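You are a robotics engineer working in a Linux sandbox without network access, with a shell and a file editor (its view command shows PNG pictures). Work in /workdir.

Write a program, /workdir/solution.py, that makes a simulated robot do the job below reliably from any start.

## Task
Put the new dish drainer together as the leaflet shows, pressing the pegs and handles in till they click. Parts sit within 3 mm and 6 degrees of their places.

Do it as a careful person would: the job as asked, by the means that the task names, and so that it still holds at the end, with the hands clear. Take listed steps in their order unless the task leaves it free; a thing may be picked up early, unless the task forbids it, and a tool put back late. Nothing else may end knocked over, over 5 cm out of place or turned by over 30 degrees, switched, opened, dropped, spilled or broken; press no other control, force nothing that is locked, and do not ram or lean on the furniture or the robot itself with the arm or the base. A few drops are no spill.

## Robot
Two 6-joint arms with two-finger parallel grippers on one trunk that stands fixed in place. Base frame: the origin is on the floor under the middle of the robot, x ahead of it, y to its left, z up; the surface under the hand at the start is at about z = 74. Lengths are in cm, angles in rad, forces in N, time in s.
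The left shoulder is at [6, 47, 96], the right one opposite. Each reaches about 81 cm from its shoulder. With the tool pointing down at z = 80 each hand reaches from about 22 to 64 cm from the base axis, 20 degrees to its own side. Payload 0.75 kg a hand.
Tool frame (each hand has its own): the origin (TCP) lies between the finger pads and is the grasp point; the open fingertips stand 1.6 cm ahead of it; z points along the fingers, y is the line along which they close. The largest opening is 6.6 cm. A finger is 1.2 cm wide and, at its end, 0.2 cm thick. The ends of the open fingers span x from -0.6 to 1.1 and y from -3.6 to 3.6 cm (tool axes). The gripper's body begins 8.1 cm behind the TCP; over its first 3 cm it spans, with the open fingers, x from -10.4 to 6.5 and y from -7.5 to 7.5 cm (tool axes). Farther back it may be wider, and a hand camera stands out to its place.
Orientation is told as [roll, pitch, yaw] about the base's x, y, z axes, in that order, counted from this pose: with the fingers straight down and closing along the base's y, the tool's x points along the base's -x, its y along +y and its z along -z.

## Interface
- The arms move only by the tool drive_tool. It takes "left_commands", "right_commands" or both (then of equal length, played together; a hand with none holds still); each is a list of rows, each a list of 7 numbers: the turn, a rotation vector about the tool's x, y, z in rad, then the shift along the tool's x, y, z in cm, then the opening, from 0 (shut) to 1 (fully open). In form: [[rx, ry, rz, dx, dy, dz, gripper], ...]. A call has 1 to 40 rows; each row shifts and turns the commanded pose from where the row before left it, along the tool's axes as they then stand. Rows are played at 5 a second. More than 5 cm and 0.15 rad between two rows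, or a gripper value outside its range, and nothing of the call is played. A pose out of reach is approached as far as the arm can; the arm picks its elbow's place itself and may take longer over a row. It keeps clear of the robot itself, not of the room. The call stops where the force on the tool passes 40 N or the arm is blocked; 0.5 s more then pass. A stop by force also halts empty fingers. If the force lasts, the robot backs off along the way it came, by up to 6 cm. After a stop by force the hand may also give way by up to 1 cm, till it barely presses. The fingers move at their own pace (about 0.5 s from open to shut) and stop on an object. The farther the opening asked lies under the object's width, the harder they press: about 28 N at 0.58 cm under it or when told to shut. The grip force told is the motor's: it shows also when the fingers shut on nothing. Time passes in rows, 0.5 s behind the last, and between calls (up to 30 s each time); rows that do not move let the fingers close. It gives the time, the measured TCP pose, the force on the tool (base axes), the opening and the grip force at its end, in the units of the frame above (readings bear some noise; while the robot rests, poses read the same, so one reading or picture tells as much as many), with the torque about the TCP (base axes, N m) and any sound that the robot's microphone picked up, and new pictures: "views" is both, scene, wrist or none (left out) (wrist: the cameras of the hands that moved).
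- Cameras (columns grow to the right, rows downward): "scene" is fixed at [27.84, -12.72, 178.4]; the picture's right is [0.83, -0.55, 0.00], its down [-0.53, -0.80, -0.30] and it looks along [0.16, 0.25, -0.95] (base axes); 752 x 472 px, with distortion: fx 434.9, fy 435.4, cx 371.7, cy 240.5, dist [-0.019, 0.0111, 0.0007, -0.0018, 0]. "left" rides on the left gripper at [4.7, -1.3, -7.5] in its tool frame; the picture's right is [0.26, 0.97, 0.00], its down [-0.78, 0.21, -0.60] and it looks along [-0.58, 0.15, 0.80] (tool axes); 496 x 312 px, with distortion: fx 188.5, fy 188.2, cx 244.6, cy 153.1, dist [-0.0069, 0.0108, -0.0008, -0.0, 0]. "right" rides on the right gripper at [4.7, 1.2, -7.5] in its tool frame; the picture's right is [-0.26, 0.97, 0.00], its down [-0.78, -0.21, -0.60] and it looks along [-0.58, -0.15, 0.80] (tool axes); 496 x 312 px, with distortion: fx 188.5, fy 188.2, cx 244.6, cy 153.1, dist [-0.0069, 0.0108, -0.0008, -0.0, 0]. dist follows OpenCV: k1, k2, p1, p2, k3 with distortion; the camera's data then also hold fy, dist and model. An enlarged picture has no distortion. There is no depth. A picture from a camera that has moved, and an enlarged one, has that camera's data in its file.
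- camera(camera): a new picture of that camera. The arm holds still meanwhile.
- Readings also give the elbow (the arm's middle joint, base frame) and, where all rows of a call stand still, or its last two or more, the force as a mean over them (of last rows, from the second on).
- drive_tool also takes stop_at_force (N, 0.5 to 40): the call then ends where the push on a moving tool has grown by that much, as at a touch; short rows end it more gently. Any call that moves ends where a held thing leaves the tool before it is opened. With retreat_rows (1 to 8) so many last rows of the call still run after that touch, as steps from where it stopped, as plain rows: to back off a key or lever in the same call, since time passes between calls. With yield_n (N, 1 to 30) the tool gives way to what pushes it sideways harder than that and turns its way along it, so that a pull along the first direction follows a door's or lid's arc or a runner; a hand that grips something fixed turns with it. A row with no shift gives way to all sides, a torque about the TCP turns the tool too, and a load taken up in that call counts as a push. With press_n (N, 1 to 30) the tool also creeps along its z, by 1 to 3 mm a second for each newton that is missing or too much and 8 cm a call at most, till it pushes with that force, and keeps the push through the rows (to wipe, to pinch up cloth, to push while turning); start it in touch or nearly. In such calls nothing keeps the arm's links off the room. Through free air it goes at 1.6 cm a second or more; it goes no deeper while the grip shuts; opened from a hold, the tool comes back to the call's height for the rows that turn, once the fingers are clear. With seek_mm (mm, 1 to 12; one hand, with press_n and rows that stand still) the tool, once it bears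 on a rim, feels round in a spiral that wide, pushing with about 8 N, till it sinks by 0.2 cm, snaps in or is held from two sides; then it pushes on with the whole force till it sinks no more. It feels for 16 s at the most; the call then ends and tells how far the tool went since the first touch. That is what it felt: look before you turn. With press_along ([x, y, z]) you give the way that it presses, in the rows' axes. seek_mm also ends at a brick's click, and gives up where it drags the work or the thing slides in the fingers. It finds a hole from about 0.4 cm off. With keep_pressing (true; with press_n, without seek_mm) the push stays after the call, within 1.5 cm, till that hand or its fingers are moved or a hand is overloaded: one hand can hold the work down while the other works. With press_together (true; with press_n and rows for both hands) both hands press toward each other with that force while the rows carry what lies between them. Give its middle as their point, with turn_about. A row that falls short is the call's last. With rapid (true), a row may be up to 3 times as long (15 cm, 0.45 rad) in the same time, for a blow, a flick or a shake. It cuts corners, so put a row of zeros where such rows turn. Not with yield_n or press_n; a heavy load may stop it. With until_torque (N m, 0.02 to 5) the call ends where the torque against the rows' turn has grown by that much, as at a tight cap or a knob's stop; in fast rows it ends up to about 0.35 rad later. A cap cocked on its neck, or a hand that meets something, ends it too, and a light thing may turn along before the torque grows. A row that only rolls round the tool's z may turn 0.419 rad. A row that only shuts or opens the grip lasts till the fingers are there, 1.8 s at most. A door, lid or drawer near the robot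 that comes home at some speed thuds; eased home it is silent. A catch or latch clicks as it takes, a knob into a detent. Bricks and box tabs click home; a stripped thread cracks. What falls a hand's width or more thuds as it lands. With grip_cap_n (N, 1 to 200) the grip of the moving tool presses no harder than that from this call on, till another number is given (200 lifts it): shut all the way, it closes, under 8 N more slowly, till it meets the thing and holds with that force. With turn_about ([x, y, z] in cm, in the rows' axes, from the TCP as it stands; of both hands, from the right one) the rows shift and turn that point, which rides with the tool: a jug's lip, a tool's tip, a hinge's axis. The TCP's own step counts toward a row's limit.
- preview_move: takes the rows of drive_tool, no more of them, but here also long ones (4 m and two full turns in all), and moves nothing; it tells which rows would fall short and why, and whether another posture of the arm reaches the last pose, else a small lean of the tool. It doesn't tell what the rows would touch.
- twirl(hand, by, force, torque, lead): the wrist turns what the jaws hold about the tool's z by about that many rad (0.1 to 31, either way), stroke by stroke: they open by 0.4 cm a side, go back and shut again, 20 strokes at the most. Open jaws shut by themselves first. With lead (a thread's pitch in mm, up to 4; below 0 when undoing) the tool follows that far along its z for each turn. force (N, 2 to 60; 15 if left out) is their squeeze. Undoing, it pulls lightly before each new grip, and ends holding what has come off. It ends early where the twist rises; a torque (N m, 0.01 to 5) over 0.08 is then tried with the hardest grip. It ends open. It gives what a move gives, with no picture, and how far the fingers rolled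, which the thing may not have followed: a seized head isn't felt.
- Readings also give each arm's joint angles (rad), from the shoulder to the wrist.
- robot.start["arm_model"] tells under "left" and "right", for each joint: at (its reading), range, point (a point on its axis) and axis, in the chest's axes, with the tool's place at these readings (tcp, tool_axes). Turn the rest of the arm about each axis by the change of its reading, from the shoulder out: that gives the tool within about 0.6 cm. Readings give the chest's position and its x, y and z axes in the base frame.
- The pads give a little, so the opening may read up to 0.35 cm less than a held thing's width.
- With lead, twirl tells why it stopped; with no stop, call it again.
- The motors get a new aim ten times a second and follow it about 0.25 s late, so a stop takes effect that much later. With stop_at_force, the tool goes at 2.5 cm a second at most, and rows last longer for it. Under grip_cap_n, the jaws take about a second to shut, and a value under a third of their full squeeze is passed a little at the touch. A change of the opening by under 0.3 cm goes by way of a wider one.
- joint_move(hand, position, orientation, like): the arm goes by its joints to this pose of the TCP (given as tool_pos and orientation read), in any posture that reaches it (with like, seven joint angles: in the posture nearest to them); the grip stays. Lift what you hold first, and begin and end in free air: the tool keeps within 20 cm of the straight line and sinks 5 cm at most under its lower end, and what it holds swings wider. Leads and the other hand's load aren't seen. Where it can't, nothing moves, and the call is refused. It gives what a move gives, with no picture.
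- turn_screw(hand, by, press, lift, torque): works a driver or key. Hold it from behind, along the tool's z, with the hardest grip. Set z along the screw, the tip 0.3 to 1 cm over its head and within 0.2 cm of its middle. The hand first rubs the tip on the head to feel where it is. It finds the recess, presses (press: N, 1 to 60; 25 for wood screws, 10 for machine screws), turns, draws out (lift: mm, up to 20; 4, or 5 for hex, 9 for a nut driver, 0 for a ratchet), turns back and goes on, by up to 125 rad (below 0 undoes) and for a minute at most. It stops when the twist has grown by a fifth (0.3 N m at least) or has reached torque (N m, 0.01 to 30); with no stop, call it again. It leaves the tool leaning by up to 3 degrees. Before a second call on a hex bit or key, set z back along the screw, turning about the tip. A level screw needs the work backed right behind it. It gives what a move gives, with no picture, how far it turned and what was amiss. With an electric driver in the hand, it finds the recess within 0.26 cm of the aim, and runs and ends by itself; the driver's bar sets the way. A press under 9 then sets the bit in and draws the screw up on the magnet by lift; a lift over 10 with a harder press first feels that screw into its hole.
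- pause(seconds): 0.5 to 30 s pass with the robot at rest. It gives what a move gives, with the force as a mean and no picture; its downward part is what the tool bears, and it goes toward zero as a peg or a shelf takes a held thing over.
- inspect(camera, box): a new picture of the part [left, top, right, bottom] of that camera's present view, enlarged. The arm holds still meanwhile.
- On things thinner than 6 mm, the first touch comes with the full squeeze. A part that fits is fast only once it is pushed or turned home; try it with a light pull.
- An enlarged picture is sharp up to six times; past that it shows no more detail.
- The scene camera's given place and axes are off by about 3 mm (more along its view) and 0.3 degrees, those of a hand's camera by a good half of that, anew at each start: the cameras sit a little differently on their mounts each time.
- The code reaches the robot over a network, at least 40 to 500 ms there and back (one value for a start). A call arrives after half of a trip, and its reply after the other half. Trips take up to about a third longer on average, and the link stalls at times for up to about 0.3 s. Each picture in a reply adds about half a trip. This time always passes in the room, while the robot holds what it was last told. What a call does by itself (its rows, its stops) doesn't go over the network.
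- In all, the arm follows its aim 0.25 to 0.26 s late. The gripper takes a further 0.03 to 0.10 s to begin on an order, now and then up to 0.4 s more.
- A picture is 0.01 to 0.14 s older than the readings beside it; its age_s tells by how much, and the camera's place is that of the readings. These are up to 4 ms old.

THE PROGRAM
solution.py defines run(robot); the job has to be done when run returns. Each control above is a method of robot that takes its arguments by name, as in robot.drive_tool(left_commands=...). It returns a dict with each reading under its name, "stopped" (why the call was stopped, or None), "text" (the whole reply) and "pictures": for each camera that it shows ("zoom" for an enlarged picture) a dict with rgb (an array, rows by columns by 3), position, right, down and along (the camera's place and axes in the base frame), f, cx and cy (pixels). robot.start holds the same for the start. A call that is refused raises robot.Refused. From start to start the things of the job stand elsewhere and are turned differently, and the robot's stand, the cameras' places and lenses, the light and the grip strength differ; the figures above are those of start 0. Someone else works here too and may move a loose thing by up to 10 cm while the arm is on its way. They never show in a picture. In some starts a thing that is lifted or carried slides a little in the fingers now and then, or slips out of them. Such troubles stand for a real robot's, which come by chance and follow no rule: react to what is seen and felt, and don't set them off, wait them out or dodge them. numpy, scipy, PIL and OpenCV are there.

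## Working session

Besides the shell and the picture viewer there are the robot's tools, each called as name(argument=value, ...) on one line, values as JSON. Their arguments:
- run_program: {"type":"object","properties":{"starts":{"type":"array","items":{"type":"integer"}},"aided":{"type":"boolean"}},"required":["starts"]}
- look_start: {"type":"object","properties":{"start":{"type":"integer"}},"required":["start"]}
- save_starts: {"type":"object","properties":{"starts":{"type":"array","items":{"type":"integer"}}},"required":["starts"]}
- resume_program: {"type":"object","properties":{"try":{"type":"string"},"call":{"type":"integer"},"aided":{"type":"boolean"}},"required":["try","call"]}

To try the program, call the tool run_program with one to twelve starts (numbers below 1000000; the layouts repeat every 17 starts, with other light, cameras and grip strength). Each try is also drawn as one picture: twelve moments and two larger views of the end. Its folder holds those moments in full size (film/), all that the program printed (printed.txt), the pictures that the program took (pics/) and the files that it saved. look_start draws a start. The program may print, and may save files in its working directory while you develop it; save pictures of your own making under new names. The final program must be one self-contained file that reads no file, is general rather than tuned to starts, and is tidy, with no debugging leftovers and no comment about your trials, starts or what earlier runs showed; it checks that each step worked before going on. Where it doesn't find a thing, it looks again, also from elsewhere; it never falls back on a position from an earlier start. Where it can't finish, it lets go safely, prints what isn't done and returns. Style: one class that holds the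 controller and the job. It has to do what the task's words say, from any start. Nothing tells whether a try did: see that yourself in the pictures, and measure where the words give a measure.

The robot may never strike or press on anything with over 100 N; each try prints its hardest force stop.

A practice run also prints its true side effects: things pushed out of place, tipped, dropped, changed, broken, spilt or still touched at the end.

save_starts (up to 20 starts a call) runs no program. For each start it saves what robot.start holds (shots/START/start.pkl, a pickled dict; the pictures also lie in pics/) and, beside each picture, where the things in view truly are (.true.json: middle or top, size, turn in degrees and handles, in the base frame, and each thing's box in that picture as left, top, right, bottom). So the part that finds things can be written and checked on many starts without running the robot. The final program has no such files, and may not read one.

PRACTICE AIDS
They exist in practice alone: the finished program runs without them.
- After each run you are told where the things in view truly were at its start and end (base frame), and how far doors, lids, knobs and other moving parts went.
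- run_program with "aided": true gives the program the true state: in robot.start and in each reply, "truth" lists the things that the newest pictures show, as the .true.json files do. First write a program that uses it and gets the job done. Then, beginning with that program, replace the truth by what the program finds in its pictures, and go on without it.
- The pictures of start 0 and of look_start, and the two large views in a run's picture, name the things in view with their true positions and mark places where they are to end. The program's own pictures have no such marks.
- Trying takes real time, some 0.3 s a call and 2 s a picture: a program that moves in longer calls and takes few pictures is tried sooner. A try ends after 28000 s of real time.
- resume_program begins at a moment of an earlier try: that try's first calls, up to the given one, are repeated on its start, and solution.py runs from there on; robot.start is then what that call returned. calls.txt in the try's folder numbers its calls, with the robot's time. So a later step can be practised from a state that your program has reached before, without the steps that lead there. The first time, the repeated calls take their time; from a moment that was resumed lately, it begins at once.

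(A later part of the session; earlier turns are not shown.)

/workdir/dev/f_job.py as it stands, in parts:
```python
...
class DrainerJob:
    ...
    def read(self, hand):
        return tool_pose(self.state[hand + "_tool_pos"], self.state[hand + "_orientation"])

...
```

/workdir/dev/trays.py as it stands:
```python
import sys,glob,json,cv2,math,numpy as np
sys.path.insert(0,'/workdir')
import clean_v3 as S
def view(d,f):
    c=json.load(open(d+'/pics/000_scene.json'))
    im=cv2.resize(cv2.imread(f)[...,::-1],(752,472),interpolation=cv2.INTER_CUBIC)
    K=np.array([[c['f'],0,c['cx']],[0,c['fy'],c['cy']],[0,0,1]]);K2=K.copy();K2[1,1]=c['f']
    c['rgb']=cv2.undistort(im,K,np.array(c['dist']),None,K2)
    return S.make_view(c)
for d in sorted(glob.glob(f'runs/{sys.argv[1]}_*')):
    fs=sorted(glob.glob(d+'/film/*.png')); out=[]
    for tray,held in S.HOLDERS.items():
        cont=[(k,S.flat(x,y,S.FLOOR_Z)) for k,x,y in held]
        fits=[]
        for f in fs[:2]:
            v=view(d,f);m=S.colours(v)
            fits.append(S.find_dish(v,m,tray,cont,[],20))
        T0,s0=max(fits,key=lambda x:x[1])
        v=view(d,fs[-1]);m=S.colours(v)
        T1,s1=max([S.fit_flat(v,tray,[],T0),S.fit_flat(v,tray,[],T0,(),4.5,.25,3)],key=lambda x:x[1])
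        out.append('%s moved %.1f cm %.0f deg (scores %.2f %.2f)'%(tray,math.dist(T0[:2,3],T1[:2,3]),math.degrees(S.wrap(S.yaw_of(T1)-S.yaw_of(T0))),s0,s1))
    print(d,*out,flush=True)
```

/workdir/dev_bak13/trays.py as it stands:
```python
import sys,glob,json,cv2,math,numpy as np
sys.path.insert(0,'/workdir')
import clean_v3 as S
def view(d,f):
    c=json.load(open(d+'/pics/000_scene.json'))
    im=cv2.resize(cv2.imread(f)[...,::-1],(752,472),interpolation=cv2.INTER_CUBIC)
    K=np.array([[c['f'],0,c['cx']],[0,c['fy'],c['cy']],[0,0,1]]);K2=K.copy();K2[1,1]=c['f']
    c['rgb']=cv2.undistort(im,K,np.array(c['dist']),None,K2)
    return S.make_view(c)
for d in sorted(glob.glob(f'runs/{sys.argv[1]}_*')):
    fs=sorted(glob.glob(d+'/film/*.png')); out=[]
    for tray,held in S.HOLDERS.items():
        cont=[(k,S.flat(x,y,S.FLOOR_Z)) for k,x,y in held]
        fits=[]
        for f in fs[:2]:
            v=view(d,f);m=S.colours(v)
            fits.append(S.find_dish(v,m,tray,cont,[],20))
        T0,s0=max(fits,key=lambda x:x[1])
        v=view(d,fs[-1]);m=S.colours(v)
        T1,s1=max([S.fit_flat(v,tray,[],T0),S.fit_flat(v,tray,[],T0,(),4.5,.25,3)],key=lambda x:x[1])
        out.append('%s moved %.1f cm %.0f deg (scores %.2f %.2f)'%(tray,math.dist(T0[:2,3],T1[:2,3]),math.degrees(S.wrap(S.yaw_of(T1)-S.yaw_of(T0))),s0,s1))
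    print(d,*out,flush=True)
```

run_program(starts=[140,143,146,138,144,136,137,131,132,133,134,135], aided=true)

```text
start 140: the program ran to its end; ended at 1160 s after 535 calls; force stops 0; side effects: none; picture: runs/044_start140/film.png
truly, at the start (base frame, cm): drainer base middle [56.6, 14.3, 75.2], turned -93.0 degrees; tall plate hoop middle [61.8, 52.1, 79.1], turned -90.0 degrees; tall plate hoop middle [47.8, 45.1, 79.1], turned -90.0 degrees; tall plate hoop middle [61.7, 38.1, 79.1], turned -90.0 degrees; low plate hoop middle [47.8, 52.1, 77.7], turned -90.0 degrees; low plate hoop middle [61.8, 45.1, 77.7], turned -90.0 degrees; low plate hoop middle [47.7, 38.1, 77.7], turned -90.0 degrees; cutlery cup middle [54.8, -34.0, 78.7], turned -57.0 degrees; cutlery cup middle [38.7, 13.3, 78.7], turned -132.0 degrees; tumbler peg middle [45.0, -9.0, 79.1], turned 90.0 degrees; tumbler peg middle [45.0, -14.0, 79.1], turned 90.0 degrees; tumbler peg middle [45.0, -19.0, 79.1], turned 90.0 degrees; tumbler peg middle [45.0, -24.0, 79.1], turned 90.0 degrees; drainer handle middle [61.5, -18.5, 77.6], turned -90.0 degrees; drainer handle middle [61.5, -24.5, 77.6], turned -90.0 degrees; hoop packing tray middle [54.8, 45.1, 74.8], turned -90.0 degrees
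truly, at the end (base frame, cm): drainer base middle [45.1, 9.2, 75.2], turned -4.0 degrees; tall plate hoop middle [36.6, 14.1, 79.2], turned -4.0 degrees; tall plate hoop middle [33.7, 14.3, 79.2], turned -4.0 degrees; tall plate hoop middle [39.5, 13.9, 79.2], turned -4.0 degrees; low plate hoop middle [45.3, 13.4, 77.8], turned -4.0 degrees; low plate hoop middle [42.3, 13.6, 77.8], turned -4.0 degrees; low plate hoop middle [48.2, 13.2, 77.8], turned -4.0 degrees; cutlery cup middle [55.1, 15.7, 79.2], turned -5.0 degrees; cutlery cup middle [54.6, 8.7, 79.2], turned -4.0 degrees; tumbler peg middle [33.7, 2.7, 79.2], turned 146.0 degrees; tumbler peg middle [41.0, 2.2, 79.2], turned 146.0 degrees; tumbler peg middle [48.2, 1.7, 79.2], turned 56.0 degrees; tumbler peg middle [55.3, 1.2, 79.2], turned 54.0 degrees; drainer handle middle [30.0, 10.3, 77.7], turned -4.0 degrees; drainer handle middle [60.3, 8.1, 77.7], turned -4.0 degrees
The drainer is put together.

start 143: the program ran to its end; ended at 1124 s after 562 calls; force stops 0; side effects: none; picture: runs/044_start143/film.png
truly, at the start (base frame, cm): drainer base middle [54.2, 14.2, 75.2], turned -89.0 degrees; tall plate hoop middle [59.2, 52.0, 79.1], turned -94.0 degrees; tall plate hoop middle [44.7, 46.0, 79.1], turned -94.0 degrees; tall plate hoop middle [58.2, 38.0, 79.1], turned -94.0 degrees; low plate hoop middle [45.2, 53.0, 77.7], turned -94.0 degrees; low plate hoop middle [58.7, 45.0, 77.7], turned -94.0 degrees; low plate hoop middle [44.2, 39.0, 77.7], turned -94.0 degrees; cutlery cup middle [38.3, -33.6, 78.7], turned 113.0 degrees; cutlery cup middle [35.0, 6.0, 78.7], turned 37.0 degrees; tumbler peg middle [40.0, -9.0, 79.1], turned 90.0 degrees; tumbler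 peg middle [40.0, -14.0, 79.1], turned 90.0 degrees; tumbler peg middle [40.0, -19.0, 79.1], turned 90.0 degrees; tumbler peg middle [40.0, -24.0, 79.1], turned 90.0 degrees; drainer handle middle [56.5, -18.5, 77.6], turned -90.0 degrees; drainer handle middle [56.5, -24.5, 77.6], turned -90.0 degrees; hoop packing tray middle [51.7, 45.5, 74.8], turned -94.0 degrees
truly, at the end (base frame, cm): drainer base middle [44.2, 9.2, 75.2], turned -4.0 degrees; tall plate hoop middle [38.4, 13.8, 79.2], turned -4.0 degrees; tall plate hoop middle [32.6, 14.2, 79.2], turned -4.0 degrees; tall plate hoop middle [35.5, 14.0, 79.2], turned -4.0 degrees; low plate hoop middle [44.2, 13.4, 77.8], turned -4.0 degrees; low plate hoop middle [47.1, 13.2, 77.8], turned -4.0 degrees; low plate hoop middle [41.3, 13.6, 77.8], turned -4.0 degrees; cutlery cup middle [54.0, 15.8, 79.2], turned 176.0 degrees; cutlery cup middle [53.6, 8.8, 79.2], turned 86.0 degrees; tumbler peg middle [32.9, 2.6, 79.2], turned 146.0 degrees; tumbler peg middle [40.1, 2.1, 79.2], turned 146.0 degrees; tumbler peg middle [47.3, 1.8, 79.2], turned 145.0 degrees; tumbler peg middle [54.4, 1.3, 79.2], turned 55.0 degrees; drainer handle middle [29.0, 10.2, 77.7], turned -4.0 degrees; drainer handle middle [59.3, 8.3, 77.7], turned -4.0 degrees
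The drainer is put together.

start 146: the program ran to its end; ended at 906 s after 488 calls; force stops 0; side effects: none; picture: runs/044_start146/film.png
truly, at the start (base frame, cm): drainer base middle [55.5, -0.3, 75.2], turned -88.0 degrees; tall plate hoop middle [60.1, 38.9, 79.1], turned -88.0 degrees; tall plate hoop middle [46.4, 31.3, 79.1], turned -88.0 degrees; tall plate hoop middle [60.7, 24.9, 79.1], turned -88.0 degrees; low plate hoop middle [46.1, 38.3, 77.7], turned -88.0 degrees; low plate hoop middle [60.4, 31.9, 77.7], turned -88.0 degrees; low plate hoop middle [46.7, 24.3, 77.7], turned -88.0 degrees; cutlery cup middle [46.9, -36.4, 79.1], turned -11.0 degrees; cutlery cup middle [34.9, -5.4, 78.7], turned 138.0 degrees; tumbler peg middle [41.3, -24.4, 79.1], turned 90.0 degrees; tumbler peg middle [41.4, -29.4, 79.1], turned 90.0 degrees; tumbler peg middle [41.4, -34.4, 79.1], turned 90.0 degrees; tumbler peg middle [41.4, -39.4, 79.1], turned 90.0 degrees; drainer handle middle [57.9, -33.8, 77.6], turned -90.0 degrees; drainer handle middle [57.9, -39.8, 77.6], turned -90.0 degrees; peg packing tray middle [51.9, -31.9, 74.8], turned -90.0 degrees
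truly, at the end (base frame, cm): drainer base middle [46.7, -1.3, 75.2], turned -28.0 degrees; tall plate hoop middle [40.9, 6.7, 79.2], turned -28.0 degrees; tall plate hoop middle [43.5, 5.3, 79.2], turned -28.0 degrees; tall plate hoop middle [38.3, 8.1, 79.2], turned -28.0 degrees; low plate hoop middle [46.0, 3.9, 77.8], turned -28.0 degrees; low plate hoop middle [51.1, 1.2, 77.8], turned -28.0 degrees; low plate hoop middle [48.6, 2.6, 77.8], turned -28.0 degrees; cutlery cup middle [55.1, -5.6, 79.2], turned 61.0 degrees; cutlery cup middle [58.5, 0.6, 79.2], turned 151.0 degrees; tumbler peg middle [52.8, -12.8, 79.3], turned 121.0 degrees; tumbler peg middle [46.5, -9.3, 79.2], turned 122.0 degrees; tumbler peg middle [40.1, -5.8, 79.2], turned 32.0 degrees; tumbler peg middle [33.8, -2.3, 79.2], turned 32.0 degrees; drainer handle middle [60.1, -8.5, 77.7], turned 152.0 degrees; drainer handle middle [33.4, 6.0, 77.7], turned -29.0 degrees
The drainer is put together.

start 138: the program ran to its end; ended at 1017 s after 571 calls; force stops 0; side effects: none; picture: runs/044_start138/film.png
truly, at the start (base frame, cm): drainer base middle [52.5, 14.1, 75.2], turned -88.0 degrees; tall plate hoop middle [60.0, 55.0, 79.1], turned -88.0 degrees; tall plate hoop middle [46.3, 47.5, 79.1], turned -88.0 degrees; tall plate hoop middle [60.6, 41.0, 79.1], turned -88.0 degrees; low plate hoop middle [46.1, 54.5, 77.7], turned -88.0 degrees; low plate hoop middle [60.3, 48.0, 77.7], turned -88.0 degrees; low plate hoop middle [46.6, 40.5, 77.7], turned -88.0 degrees; cutlery cup middle [58.1, -12.7, 79.1], turned -60.0 degrees; cutlery cup middle [34.1, 2.3, 78.7], turned -104.0 degrees; tumbler peg middle [40.5, -9.8, 79.1], turned 91.0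 degrees; tumbler peg middle [40.5, -14.8, 79.1], turned 91.0 degrees; tumbler peg middle [40.6, -19.8, 79.1], turned 91.0 degrees; tumbler peg middle [40.7, -24.8, 79.1], turned 91.0 degrees; drainer handle middle [57.1, -19.0, 77.6], turned -89.0 degrees; drainer handle middle [57.2, -25.0, 77.6], turned -89.0 degrees; hoop packing tray middle [53.3, 47.7, 74.8], turned -88.0 degrees
truly, at the end (base frame, cm): drainer base middle [44.4, 8.5, 75.2], turned -3.0 degrees; tall plate hoop middle [38.7, 13.0, 79.2], turned -3.0 degrees; tall plate hoop middle [32.9, 13.3, 79.2], turned -3.0 degrees; tall plate hoop middle [35.8, 13.2, 79.2], turned -3.0 degrees; low plate hoop middle [44.5, 12.7, 77.8], turned -3.0 degrees; low plate hoop middle [41.6, 12.9, 77.8], turned -3.0 degrees; low plate hoop middle [47.4, 12.5, 77.8], turned -3.0 degrees; cutlery cup middle [54.3, 15.1, 79.2], turned 87.0 degrees; cutlery cup middle [53.9, 8.1, 79.2], turned -93.0 degrees; tumbler peg middle [33.2, 1.8, 79.2], turned 147.0 degrees; tumbler peg middle [40.5, 1.4, 79.2], turned 147.0 degrees; tumbler peg middle [47.6, 1.0, 79.2], turned 57.0 degrees; tumbler peg middle [54.9, 0.7, 79.2], turned 57.0 degrees; drainer handle middle [29.3, 9.3, 77.7], turned -4.0 degrees; drainer handle middle [59.6, 7.6, 77.7], turned -3.0 degrees
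The drainer is put together.

start 144: the program ran to its end; ended at 986 s after 506 calls; force stops 0; side effects: none; picture: runs/044_start144/film.png
truly, at the start (base frame, cm): drainer base middle [48.6, 10.2, 75.2], turned 157.0 degrees; tall plate hoop middle [57.7, 48.3, 79.1], turned -88.0 degrees; tall plate hoop middle [43.9, 40.9, 79.1], turned -88.0 degrees; tall plate hoop middle [58.1, 34.3, 79.1], turned -88.0 degrees; low plate hoop middle [43.7, 47.9, 77.7], turned -88.0 degrees; low plate hoop middle [57.9, 41.3, 77.7], turned -88.0 degrees; low plate hoop middle [44.1, 33.9, 77.7], turned -88.0 degrees; cutlery cup middle [47.0, -24.5, 79.1], turned 180.0 degrees; cutlery cup middle [53.0, -39.2, 78.7], turned -65.0 degrees; tumbler peg middle [40.0, -14.0, 79.1], turned 90.0 degrees; tumbler peg middle [40.0, -19.0, 79.1], turned 90.0 degrees; tumbler peg middle [40.0, -24.0, 79.1], turned 90.0 degrees; drainer handle middle [56.5, -23.5, 77.6], turned -90.0 degrees; drainer handle middle [56.5, -29.5, 77.6], turned -90.0 degrees; hoop packing tray middle [50.9, 41.1, 74.8], turned -88.0 degrees; peg packing tray middle [50.5, -21.5, 74.8], turned -90.0 degrees
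truly, at the end (base frame, cm): drainer base middle [43.9, 4.7, 75.2], turned -9.0 degrees; tall plate hoop middle [35.7, 10.3, 79.2], turned -9.0 degrees; tall plate hoop middle [32.9, 10.7, 79.2], turned -9.0 degrees; tall plate hoop middle [38.6, 9.9, 79.2], turned -9.0 degrees; low plate hoop middle [44.4, 8.9, 77.8], turned 171.0 degrees; low plate hoop middle [47.2, 8.4, 77.8], turned -9.0 degrees; low plate hoop middle [41.5, 9.4, 77.8], turned 171.0 degrees; cutlery cup middle [53.3, 3.5, 79.2], turned -99.0 degrees; cutlery cup middle [54.3, 10.4, 79.2], turned 81.0 degrees; tumbler peg middle [32.2, -0.8, 79.2], turned -128.0 degrees; tumbler peg middle [39.2, -1.9, 79.2], turned 141.0 degrees; tumbler peg middle [46.3, -3.0, 79.2], turned 165.0 degrees; tumbler peg middle [53.4, -4.0, 79.2], turned 50.0 degrees; drainer handle middle [28.9, 7.1, 77.7], turned -9.0 degrees; drainer handle middle [58.9, 2.4, 77.7], turned -9.0 degrees
The drainer is put together.

start 136: the program ran to its end; ended at 1108 s after 544 calls; force stops 0; side effects: none; picture: runs/044_start136/film.png
truly, at the start (base frame, cm): drainer base middle [57.1, 14.8, 75.2], turned 93.0 degrees; tall plate hoop middle [60.8, 52.8, 79.1], turned -89.0 degrees; tall plate hoop middle [46.9, 45.7, 79.1], turned -89.0 degrees; tall plate hoop middle [60.9, 38.8, 79.1], turned -89.0 degrees; low plate hoop middle [46.8, 52.7, 77.7], turned -89.0 degrees; low plate hoop middle [60.9, 45.8, 77.7], turned -89.0 degrees; low plate hoop middle [46.9, 38.7, 77.7], turned -89.0 degrees; cutlery cup middle [34.6, 0.5, 78.7], turned -128.0 degrees; cutlery cup middle [33.0, 15.2, 78.7], turned -95.0 degrees; tumbler peg middle [39.9, -11.8, 79.1], turned 94.0 degrees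; tumbler peg middle [40.2, -16.8, 79.1], turned 94.0 degrees; tumbler peg middle [40.5, -21.8, 79.1], turned 94.0 degrees; tumbler peg middle [40.9, -26.8, 79.1], turned 94.0 degrees; drainer handle middle [57.0, -20.2, 77.6], turned -86.0 degrees; drainer handle middle [57.3, -26.2, 77.6], turned -86.0 degrees; hoop packing tray middle [53.9, 45.7, 74.8], turned -89.0 degrees
truly, at the end (base frame, cm): drainer base middle [44.5, 8.7, 75.2], turned -3.0 degrees; tall plate hoop middle [35.8, 13.3, 79.2], turned 177.0 degrees; tall plate hoop middle [32.9, 13.4, 79.2], turned 177.0 degrees; tall plate hoop middle [38.7, 13.2, 79.2], turned 177.0 degrees; low plate hoop middle [44.5, 13.0, 77.8], turned 178.0 degrees; low plate hoop middle [41.6, 13.0, 77.8], turned 177.0 degrees; low plate hoop middle [47.4, 12.8, 77.8], turned 177.0 degrees; cutlery cup middle [54.0, 8.5, 79.2], turned 87.0 degrees; cutlery cup middle [54.3, 15.5, 79.2], turned 177.0 degrees; tumbler peg middle [40.6, 1.7, 79.2], turned 147.0 degrees; tumbler peg middle [33.4, 2.0, 79.2], turned 168.0 degrees; tumbler peg middle [47.7, 1.4, 79.2], turned -98.0 degrees; tumbler peg middle [55.0, 0.9, 79.2], turned -108.0 degrees; drainer handle middle [29.3, 9.4, 77.7], turned -3.0 degrees; drainer handle middle [59.7, 8.0, 77.7], turned -3.0 degrees
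The drainer is put together.

start 137: the program ran to its end; ended at 819 s after 464 calls; force stops 0; side effects: none; picture: runs/044_start137/film.png
truly, at the start (base frame, cm): drainer base middle [53.2, 4.8, 75.2], turned 178.0 degrees; tall plate hoop middle [64.2, 38.8, 79.1], turned -86.0 degrees; tall plate hoop middle [50.7, 30.9, 79.1], turned -86.0 degrees; tall plate hoop middle [65.2, 24.9, 79.1], turned -86.0 degrees; low plate hoop middle [50.2, 37.8, 77.7], turned -86.0 degrees; low plate hoop middle [64.7, 31.9, 77.7], turned -86.0 degrees; low plate hoop middle [51.2, 23.9, 77.7], turned -86.0 degrees; cutlery cup middle [38.5, -26.5, 78.7], turned -86.0 degrees; cutlery cup middle [37.4, -36.1, 78.7], turned 14.0 degrees; tumbler peg middle [47.2, -23.6, 79.1], turned 91.0 degrees; tumbler peg middle [47.3, -28.6, 79.1], turned 91.0 degrees; tumbler peg middle [47.4, -33.6, 79.1], turned 91.0 degrees; tumbler peg middle [47.4, -38.6, 79.1], turned 91.0 degrees; drainer handle middle [63.8, -32.9, 77.6], turned -89.0 degrees; drainer handle middle [63.9, -38.9, 77.6], turned -89.0 degrees; hoop packing tray middle [57.7, 31.4, 74.8], turned -86.0 degrees
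truly, at the end (base frame, cm): drainer base middle [47.8, 1.3, 75.2], turned -32.0 degrees; tall plate hoop middle [42.4, 9.6, 79.2], turned -32.0 degrees; tall plate hoop middle [40.0, 11.2, 79.2], turned -32.0 degrees; tall plate hoop middle [44.9, 8.1, 79.2], turned -32.0 degrees; low plate hoop middle [49.9, 5.0, 77.8], turned -32.0 degrees; low plate hoop middle [47.4, 6.5, 77.8], turned -32.0 degrees; low plate hoop middle [52.3, 3.4, 77.8], turned -32.0 degrees; cutlery cup middle [55.9, -3.6, 79.2], turned -32.0 degrees; cutlery cup middle [59.6, 2.4, 79.2], turned 148.0 degrees; tumbler peg middle [53.0, -10.6, 79.2], turned 117.0 degrees; tumbler peg middle [46.9, -6.7, 79.2], turned 148.0 degrees; tumbler peg middle [40.8, -2.9, 79.2], turned 148.0 degrees; tumbler peg middle [34.8, 0.9, 79.2], turned 148.0 degrees; drainer handle middle [34.9, 9.4, 77.7], turned -32.0 degrees; drainer handle middle [60.7, -6.7, 77.7], turned -32.0 degrees
the cup is not where it was
The drainer is put together.

start 131: the program ran to its end; ended at 837 s after 491 calls; force stops 0; side effects: none; picture: runs/044_start131/film.png
truly, at the start (base frame, cm): drainer base middle [44.5, 1.2, 75.2], turned 1.0 degrees; tall plate hoop middle [53.8, 41.6, 79.1], turned -93.0 degrees; tall plate hoop middle [39.4, 35.5, 79.1], turned -93.0 degrees; tall plate hoop middle [52.9, 27.6, 79.1], turned -93.0 degrees; low plate hoop middle [39.8, 42.4, 77.7], turned -93.0 degrees; low plate hoop middle [53.3, 34.6, 77.7], turned -93.0 degrees; low plate hoop middle [39.0, 28.5, 77.7], turned -93.0 degrees; cutlery cup middle [43.9, -21.4, 79.1], turned 42.0 degrees; cutlery cup middle [33.0, -44.8, 78.7], turned 95.0 degrees; tumbler peg middle [37.1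, -19.2, 79.1], turned 93.0 degrees; tumbler peg middle [37.4, -24.2, 79.1], turned 93.0 degrees; tumbler peg middle [37.6, -29.2, 79.1], turned 93.0 degrees; tumbler peg middle [37.8, -34.2, 79.1], turned 93.0 degrees; drainer handle middle [54.1, -28.0, 77.6], turned -87.0 degrees; drainer handle middle [54.3, -34.0, 77.6], turned -87.0 degrees; peg packing tray middle [48.0, -26.3, 74.8], turned -87.0 degrees
truly, at the end (base frame, cm): drainer base middle [40.9, 1.1, 75.2], turned -6.0 degrees; tall plate hoop middle [32.5, 6.3, 79.2], turned -6.0 degrees; tall plate hoop middle [29.6, 6.6, 79.2], turned -6.0 degrees; tall plate hoop middle [35.5, 6.0, 79.2], turned -6.0 degrees; low plate hoop middle [41.2, 5.3, 77.8], turned -6.0 degrees; low plate hoop middle [44.0, 5.0, 77.8], turned -6.0 degrees; low plate hoop middle [38.3, 5.7, 77.8], turned -6.0 degrees; cutlery cup middle [50.4, 0.3, 79.2], turned -6.0 degrees; cutlery cup middle [51.1, 7.2, 79.2], turned 84.0 degrees; tumbler peg middle [29.3, -4.9, 79.2], turned 85.0 degrees; tumbler peg middle [36.4, -5.5, 79.2], turned 85.0 degrees; tumbler peg middle [43.7, -6.4, 79.2], turned 143.0 degrees; tumbler peg middle [50.9, -7.2, 79.2], turned 82.0 degrees; drainer handle middle [56.0, -0.5, 77.7], turned -6.0 degrees; drainer handle middle [25.8, 2.8, 77.7], turned -6.0 degrees
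The drainer is put together.

start 132: the program ran to its end; ended at 905 s after 462 calls; force stops 0; side effects: none; picture: runs/044_start132/film.png
truly, at the start (base frame, cm): drainer base middle [42.1, -4.7, 75.2], turned -94.0 degrees; tall plate hoop middle [54.2, 33.1, 79.1], turned -91.0 degrees; tall plate hoop middle [40.2, 26.3, 79.1], turned -91.0 degrees; tall plate hoop middle [54.1, 19.1, 79.1], turned -91.0 degrees; low plate hoop middle [40.2, 33.3, 77.7], turned -91.0 degrees; low plate hoop middle [54.2, 26.1, 77.7], turned -91.0 degrees; low plate hoop middle [40.1, 19.3, 77.7], turned -91.0 degrees; cutlery cup middle [55.6, -33.5, 79.1], turned 102.0 degrees; cutlery cup middle [43.4, -38.2, 79.1], turned -112.0 degrees; tumbler peg middle [35.5, -31.4, 79.1], turned 95.0 degrees; tumbler peg middle [35.9, -36.3, 79.1], turned 95.0 degrees; tumbler peg middle [36.4, -41.3, 79.1], turned 95.0 degrees; tumbler peg middle [36.8, -46.3, 79.1], turned 95.0 degrees; drainer handle middle [52.8, -39.3, 77.6], turned -85.0 degrees; drainer handle middle [53.3, -45.3, 77.6], turned -85.0 degrees; peg packing tray middle [46.6, -37.9, 74.8], turned -85.0 degrees
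truly, at the end (base frame, cm): drainer base middle [41.6, -6.0, 75.2], turned -35.0 degrees; tall plate hoop middle [36.6, 2.6, 79.2], turned 146.0 degrees; tall plate hoop middle [34.3, 4.2, 79.2], turned 146.0 degrees; tall plate hoop middle [39.0, 0.9, 79.2], turned 146.0 degrees; low plate hoop middle [43.8, -2.4, 77.8], turned -35.0 degrees; low plate hoop middle [41.4, -0.7, 77.8], turned -34.0 degrees; low plate hoop middle [46.2, -4.0, 77.8], turned 145.0 degrees; cutlery cup middle [53.5, -5.4, 79.2], turned 56.0 degrees; cutlery cup middle [49.5, -11.2, 79.2], turned -125.0 degrees; tumbler peg middle [46.4, -17.9, 79.2], turned 56.0 degrees; tumbler peg middle [40.4, -13.9, 79.2], turned 56.0 degrees; tumbler peg middle [34.5, -9.8, 79.2], turned 56.0 degrees; tumbler peg middle [28.6, -5.7, 79.2], turned 55.0 degrees; drainer handle middle [29.1, 2.7, 77.7], turned -35.0 degrees; drainer handle middle [54.1, -14.6, 77.7], turned -34.0 degrees
The drainer is put together.

start 133: the program ran to its end; ended at 1335 s after 617 calls; force stops 0; side effects: none; picture: runs/044_start133/film.png
truly, at the start (base frame, cm): drainer base middle [47.7, 7.7, 75.2], turned -173.0 degrees; tall plate hoop middle [58.6, 41.7, 79.1], turned -93.0 degrees; tall plate hoop middle [44.2, 35.5, 79.1], turned -93.0 degrees; tall plate hoop middle [57.8, 27.7, 79.1], turned -93.0 degrees; low plate hoop middle [44.6, 42.5, 77.7], turned -93.0 degrees; low plate hoop middle [58.2, 34.7, 77.7], turned -93.0 degrees; low plate hoop middle [43.8, 28.5, 77.7], turned -93.0 degrees; cutlery cup middle [50.4, -25.6, 79.1], turned 10.0 degrees; cutlery cup middle [42.3, -10.6, 78.7], turned -14.0 degrees; tumbler peg middle [39.7, -21.5, 79.1], turned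 92.0 degrees; tumbler peg middle [39.9, -26.5, 79.1], turned 92.0 degrees; tumbler peg middle [40.1, -31.5, 79.1], turned 92.0 degrees; tumbler peg middle [40.3, -36.5, 79.1], turned 92.0 degrees; drainer handle middle [56.5, -30.4, 77.6], turned -88.0 degrees; drainer handle middle [56.8, -36.4, 77.6], turned -88.0 degrees; peg packing tray middle [50.5, -28.6, 74.8], turned -88.0 degrees
truly, at the end (base frame, cm): drainer base middle [45.7, 2.8, 75.2], turned -23.0 degrees; tall plate hoop middle [39.1, 10.2, 79.2], turned -23.0 degrees; tall plate hoop middle [36.4, 11.3, 79.2], turned -23.0 degrees; tall plate hoop middle [41.8, 9.1, 79.2], turned -23.0 degrees; low plate hoop middle [47.1, 6.8, 77.8], turned -23.0 degrees; low plate hoop middle [44.5, 7.9, 77.8], turned -23.0 degrees; low plate hoop middle [49.8, 5.7, 77.8], turned -23.0 degrees; cutlery cup middle [54.5, -0.7, 79.2], turned -113.0 degrees; cutlery cup middle [57.2, 5.8, 79.2], turned -113.0 degrees; tumbler peg middle [52.8, -8.1, 79.2], turned 112.0 degrees; tumbler peg middle [46.3, -5.2, 79.2], turned 126.0 degrees; tumbler peg middle [39.5, -2.5, 79.2], turned 127.0 degrees; tumbler peg middle [33.0, 0.4, 79.2], turned 12.0 degrees; drainer handle middle [59.7, -3.0, 77.7], turned -23.0 degrees; drainer handle middle [31.7, 8.7, 77.7], turned -23.0 degrees
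the left arm was stopped: stopped in row 12 (left hand): the held thing left the tool; the commanded pose is now the measured one
the tall hoop has slipped out of the fingers
The drainer is put together.

start 134: the program ran to its end; ended at 903 s after 458 calls; force stops 0; side effects: none; picture: runs/044_start134/film.png
truly, at the start (base frame, cm): drainer base middle [50.8, 0.3, 75.2], turned -84.0 degrees; tall plate hoop middle [52.5, 40.2, 79.1], turned -86.0 degrees; tall plate hoop middle [39.0, 32.2, 79.1], turned -86.0 degrees; tall plate hoop middle [53.5, 26.2, 79.1], turned -86.0 degrees; low plate hoop middle [38.5, 39.2, 77.7], turned -86.0 degrees; low plate hoop middle [53.0, 33.2, 77.7], turned -86.0 degrees; low plate hoop middle [39.5, 25.2, 77.7], turned -86.0 degrees; cutlery cup middle [42.3, -29.2, 79.1], turned -99.0 degrees; cutlery cup middle [32.2, -47.4, 78.7], turned -147.0 degrees; tumbler peg middle [35.0, -24.0, 79.1], turned 90.0 degrees; tumbler peg middle [35.0, -29.0, 79.1], turned 90.0 degrees; tumbler peg middle [35.0, -34.0, 79.1], turned 90.0 degrees; tumbler peg middle [35.0, -39.0, 79.1], turned 90.0 degrees; drainer handle middle [51.5, -33.5, 77.6], turned -90.0 degrees; drainer handle middle [51.5, -39.5, 77.6], turned -90.0 degrees; peg packing tray middle [45.5, -31.5, 74.8], turned -90.0 degrees
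truly, at the end (base frame, cm): drainer base middle [42.7, -1.3, 75.2], turned -32.0 degrees; tall plate hoop middle [37.3, 6.9, 79.2], turned -32.0 degrees; tall plate hoop middle [34.8, 8.4, 79.2], turned -31.0 degrees; tall plate hoop middle [39.8, 5.4, 79.2], turned 148.0 degrees; low plate hoop middle [44.7, 2.4, 77.8], turned -32.0 degrees; low plate hoop middle [42.3, 3.9, 77.8], turned 148.0 degrees; low plate hoop middle [47.2, 0.8, 77.8], turned -32.0 degrees; cutlery cup middle [54.5, -0.2, 79.2], turned 148.0 degrees; cutlery cup middle [50.8, -6.1, 79.2], turned -122.0 degrees; tumbler peg middle [29.7, -1.8, 79.2], turned 29.0 degrees; tumbler peg middle [35.7, -5.6, 79.2], turned 59.0 degrees; tumbler peg middle [42.0, -9.4, 79.2], turned -92.0 degrees; tumbler peg middle [48.2, -13.2, 79.2], turned -122.0 degrees; drainer handle middle [55.6, -9.3, 77.7], turned 148.0 degrees; drainer handle middle [29.7, 6.6, 77.7], turned -32.0 degrees
the cup is not where it was
The drainer is put together.

start 135: the program ran to its end; ended at 1289 s after 709 calls; force stops 0; side effects: none; picture: runs/044_start135/film.png
truly, at the start (base frame, cm): drainer base middle [49.1, 11.0, 75.2], turned -87.0 degrees; tall plate hoop middle [52.5, 48.5, 79.1], turned -90.0 degrees; tall plate hoop middle [38.5, 41.5, 79.1], turned -90.0 degrees; tall plate hoop middle [52.5, 34.5, 79.1], turned -90.0 degrees; low plate hoop middle [38.5, 48.5, 77.7], turned -90.0 degrees; low plate hoop middle [52.5, 41.5, 77.7], turned -90.0 degrees; low plate hoop middle [38.5, 34.5, 77.7], turned -90.0 degrees; cutlery cup middle [55.0, -15.0, 79.1], turned -90.0 degrees; cutlery cup middle [34.4, -39.3, 78.7], turned 34.0 degrees; tumbler peg middle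 [35.0, -14.0, 79.1], turned 90.0 degrees; tumbler peg middle [35.0, -19.0, 79.1], turned 90.0 degrees; tumbler peg middle [35.0, -24.0, 79.1], turned 90.0 degrees; tumbler peg middle [35.0, -29.0, 79.1], turned 90.0 degrees; drainer handle middle [51.5, -23.5, 77.6], turned -90.0 degrees; drainer handle middle [51.5, -29.5, 77.6], turned -90.0 degrees; peg packing tray middle [45.5, -21.5, 74.8], turned -90.0 degrees
truly, at the end (base frame, cm): drainer base middle [40.0, 5.4, 75.2], turned -1.0 degrees; tall plate hoop middle [34.0, 9.8, 79.2], turned -1.0 degrees; tall plate hoop middle [28.2, 9.9, 79.2], turned -1.0 degrees; tall plate hoop middle [31.1, 9.8, 79.2], turned -1.0 degrees; low plate hoop middle [39.8, 9.6, 77.8], turned -1.0 degrees; low plate hoop middle [42.7, 9.6, 77.8], turned -1.0 degrees; low plate hoop middle [36.9, 9.7, 77.8], turned -1.0 degrees; cutlery cup middle [49.4, 5.5, 79.2], turned -1.0 degrees; cutlery cup middle [49.6, 12.5, 79.2], turned 89.0 degrees; tumbler peg middle [50.7, -1.9, 79.2], turned 121.0 degrees; tumbler peg middle [43.5, -1.8, 79.2], turned 149.0 degrees; tumbler peg middle [36.2, -1.7, 79.2], turned 119.0 degrees; tumbler peg middle [28.9, -1.6, 79.2], turned 90.0 degrees; drainer handle middle [55.2, 5.2, 77.7], turned -1.0 degrees; drainer handle middle [24.8, 5.7, 77.7], turned -1.0 degrees
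the handle does not go in
the handle had to go back
the handle had to go back
The drainer is put together.
```

```bash
cd /workdir; cat > dev/y4.py <<'E'
import sys,glob,re,math
for d in sorted(glob.glob(f'runs/{sys.argv[1]}_*')):
    L=open(d+'/log.txt').read().splitlines(); drags=[]; tr={}
    for l in L:
        w=l.split()
        if len(w)<3: continue
        if w[1]=='hold': drags.append(dict(f=w[4],w=w[3],sc=[],op=[],m=[],ld=[],stop=0))
        if w[1]=='steer': drags[-1]['sc'].append(float(w[2])); drags[-1]['op'].append(float(w[-1]))
        if w[1]=='miss' and 'lead' in l:
            v=list(map(float,re.findall(r'-?\d+\.\d+',l))); drags[-1]['m'].append((math.hypot(*v[:2]),abs(v[5]))); drags[-1]['ld'].append(abs(v[11]))
        if w[1]=='survey' and 'tray' in w[2]: tr.setdefault(w[2],[]).append(list(map(float,re.findall(r'-?\d+\.\d*',l)))[1:])
    print(d[-3:],L[-1][-40:],*['%s %.1f'%(k,math.dist(v[0][:2],v[-1][:2])) for k,v in tr.items()])
    for g in drags:
        if g['m']: print('     grip',g['f'],g['w'],'legs',len(g['m']),'score>=%.2f'%min(g['sc']),'opening>=%.2f'%min(g['op']),'miss<=%.1f cm %.1f deg'%tuple(map(max,zip(*g['m']))),'last %.1f %.1f'%g['m'][-1],'lead<=%.0f'%max(g['ld']))
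E
python dev/y4.py 044; python dev/trays.py 044; grep -n "TROUBLE\|PLAN" runs/044_start135/log.txt | cut -c1-250
```

```text
131 837/490 END 14 VERDICT ok  hoop_tray 0.3 peg_tray 0.1
     grip 27.90 5.25 legs 4 score>=0.56 opening>=5.22 miss<=0.6 cm 2.2 deg last 0.2 0.1 lead<=1
     grip 28.20 5.25 legs 2 score>=0.63 opening>=5.24 miss<=0.4 cm 1.7 deg last 0.4 0.3 lead<=1
132 904/461 END 14 VERDICT ok  hoop_tray 0.3 peg_tray 0.0
     grip 32.70 5.25 legs 7 score>=0.37 opening>=5.22 miss<=0.5 cm 2.0 deg last 0.2 0.5 lead<=3
     grip 33.50 5.25 legs 3 score>=0.48 opening>=5.21 miss<=0.8 cm 3.0 deg last 0.1 0.5 lead<=3
133 1334/613 END 14 VERDICT ok  hoop_tray 0.1 peg_tray 0.0
     grip 26.70 5.25 legs 7 score>=0.46 opening>=5.24 miss<=0.4 cm 1.4 deg last 0.1 0.2 lead<=2
     grip 27.40 5.25 legs 5 score>=0.57 opening>=5.21 miss<=0.5 cm 2.9 deg last 0.4 0.5 lead<=4
134 902/457 END 14 VERDICT ok  hoop_tray 1.5 peg_tray 0.0
     grip 31.80 5.25 legs 7 score>=0.48 opening>=5.22 miss<=0.4 cm 1.9 deg last 0.2 0.4 lead<=2
     grip 31.70 5.25 legs 6 score>=0.63 opening>=5.24 miss<=0.4 cm 1.6 deg last 0.4 0.4 lead<=4
135 1289/708 END 14 VERDICT ok  hoop_tray 1.8 peg_tray 0.2
     grip 27.20 5.25 legs 6 score>=0.71 opening>=5.22 miss<=0.7 cm 1.9 deg last 0.3 0.0 lead<=2
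     grip 26.70 5.25 legs 7 score>=0.57 opening>=0.29 miss<=2.2 cm 11.3 deg last 0.4 11.3 lead<=14
     grip 26.70 5.25 legs 4 score>=0.55 opening>=5.21 miss<=1.1 cm 2.2 deg last 0.6 0.1 lead<=2
136 1107/543 END 14 VERDICT ok  hoop_tray 0.1 peg_tray 0.1
     grip 32.50 1.67 legs 10 score>=0.46 opening>=1.64 miss<=0.4 cm 1.5 deg last 0.1 0.6 lead<=3
     grip 33.00 5.25 legs 7 score>=0.59 opening>=5.20 miss<=0.7 cm 1.6 deg last 0.2 0.6 lead<=3
     grip 32.90 5.25 legs 6 score>=0.57 opening>=5.24 miss<=0.5 cm 1.4 deg last 0.1 0.0 lead<=3
137 818/463 END 14 VERDICT ok  hoop_tray 1.6 peg_tray 0.2
     grip 28.00 5.25 legs 6 score>=0.63 opening>=5.25 miss<=0.8 cm 2.5 deg last 0.1 1.4 lead<=2
     grip 28.80 5.25 legs 7 score>=0.60 opening>=5.22 miss<=0.5 cm 4.2 deg last 0.3 1.7 lead<=5
138 1016/570 END 14 VERDICT ok  hoop_tray 0.8 peg_tray 0.0
     grip 32.60 5.25 legs 5 score>=0.66 opening>=5.23 miss<=0.3 cm 1.6 deg last 0.2 0.9 lead<=1
     grip 33.20 5.25 legs 7 score>=0.65 opening>=5.22 miss<=1.2 cm 3.8 deg last 0.4 1.4 lead<=5
     grip 33.20 5.25 legs 1 score>=0.67 opening>=5.23 miss<=0.2 cm 0.5 deg last 0.2 0.5 lead<=0
140 1160/534 END 14 VERDICT ok  hoop_tray 0.8 peg_tray 1.3
     grip 21.60 5.25 legs 6 score>=0.49 opening>=5.23 miss<=0.5 cm 1.8 deg last 0.3 1.8 lead<=1
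     grip 22.10 5.25 legs 3 score>=0.58 opening>=5.22 miss<=0.3 cm 1.9 deg last 0.2 0.6 lead<=2
     grip 21.70 5.25 legs 7 score>=0.60 opening>=4.99 miss<=0.6 cm 7.7 deg last 0.2 1.7 lead<=16
     grip 22.00 5.25 legs 2 score>=0.63 opening>=5.22 miss<=0.4 cm 1.7 deg last 0.1 1.7 lead<=1
143 1124/561 END 14 VERDICT ok  hoop_tray 1.4 peg_tray 0.0
     grip 33.00 5.25 legs 8 score>=0.65 opening>=5.21 miss<=0.4 cm 2.4 deg last 0.3 0.5 lead<=1
     grip 33.10 5.25 legs 9 score>=0.58 opening>=5.22 miss<=1.7 cm 4.9 deg last 0.1 1.0 lead<=5
     grip 33.00 5.25 legs 1 score>=0.64 opening>=5.22 miss<=0.1 cm 1.3 deg last 0.1 1.3 lead<=0
     grip 32.50 5.25 legs 1 score>=0.64 opening>=5.24 miss<=0.7 cm 0.5 deg last 0.7 0.5 lead<=0
144 986/505 END 14 VERDICT ok  hoop_tray 1.6 peg_tray 0.3
     grip 33.20 5.25 legs 8 score>=0.50 opening>=5.20 miss<=0.3 cm 1.6 deg last 0.1 0.0 lead<=3
     grip 33.00 5.25 legs 6 score>=0.65 opening>=5.22 miss<=0.4 cm 3.7 deg last 0.2 0.8 lead<=4
146 905/487 END 14 VERDICT ok  hoop_tray 0.7 peg_tray 0.0
     grip 24.70 5.25 legs 7 score>=0.60 opening>=5.23 miss<=0.6 cm 1.6 deg last 0.0 0.1 lead<=2
     grip 25.40 5.25 legs 6 score>=0.61 opening>=5.24 miss<=0.5 cm 3.1 deg last 0.4 0.3 lead<=5
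runs/044_start131 hoop_tray moved 0.2 cm -0 deg (scores 0.74 0.58) peg_tray moved 0.3 cm 0 deg (scores 0.73 0.34)
runs/044_start132 hoop_tray moved 0.0 cm -0 deg (scores 0.57 0.47) peg_tray moved 0.2 cm 0 deg (scores 0.71 0.54)
runs/044_start133 hoop_tray moved 0.0 cm -0 deg (scores 0.72 0.54) peg_tray moved 0.2 cm -0 deg (scores 0.60 0.48)
runs/044_start134 hoop_tray moved 1.7 cm -2 deg (scores 0.67 0.34) peg_tray moved 0.3 cm -0 deg (scores 0.51 0.45)
runs/044_start135 hoop_tray moved 1.8 cm -5 deg (scores 0.70 0.63) peg_tray moved 0.3 cm -0 deg (scores 0.63 0.30)
runs/044_start136 hoop_tray moved 0.1 cm -0 deg (scores 0.66 0.60) peg_tray moved 0.1 cm 0 deg (scores 0.57 0.35)
runs/044_start137 hoop_tray moved 1.5 cm -6 deg (scores 0.67 0.59) peg_tray moved 0.2 cm -1 deg (scores 0.64 0.35)
runs/044_start138 hoop_tray moved 0.9 cm -1 deg (scores 0.62 0.43) peg_tray moved 0.2 cm 0 deg (scores 0.59 0.49)
runs/044_start140 hoop_tray moved 0.7 cm -3 deg (scores 0.72 0.57) peg_tray moved 1.2 cm 3 deg (scores 0.67 0.43)
runs/044_start143 hoop_tray moved 1.3 cm -4 deg (scores 0.70 0.60) peg_tray moved 0.1 cm 0 deg (scores 0.64 0.31)
runs/044_start144 hoop_tray moved 1.6 cm -5 deg (scores 0.69 0.40) peg_tray moved 0.3 cm -1 deg (scores 0.63 0.47)
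runs/044_start146 hoop_tray moved 0.7 cm -3 deg (scores 0.75 0.59) peg_tray moved 0.1 cm -0 deg (scores 0.61 0.34)
9:11/7 PLAN 5514 (left [ 3.85 -8.88] 0 [35.77  9.24] -95.05) tall0 tall1 tall2 low3 low4 low5 cup7 cup6 handle9 (left [-10.55  -8.88] 0 [40.77  5.49] -12.55) handle8 peg10 peg11 peg12 peg13 
33:62/33 PLAN 5434 tall0 tall1 tall2 low3 low4 low5 cup7 (right [10.55 -8.88] 0 [33.52  9.36] -35.02) cup6 handle9 (right [-3.85 -8.88] 0 [41.02  5.61] -12.52) handle8 peg10 peg11 peg12 peg13 
292:472/263 PLAN 6346 cup6 handle9 (right [-3.85 -8.88] 0 [41.24  5.42] -7.60) handle8 peg13 peg12 peg11 peg10 
508:737/417 TROUBLE the handle does not go in 
540:787/440 PLAN 6604 handle9 (right [ 3.29 -8.88] 0.35 [40.53  4.34] -0.81) handle8 peg13 peg12 peg11 peg10 
611:922/509 PLAN 5712 handle8 peg10 peg11 peg12 peg13 
641:966/534 TROUBLE the handle had to go back 
646:972/536 PLAN 5712 handle8 peg13 peg12 peg11 peg10 
673:1010/558 TROUBLE the handle had to go back 
678:1016/560 PLAN 5686 handle8 peg10 peg11 peg12 peg13 
```

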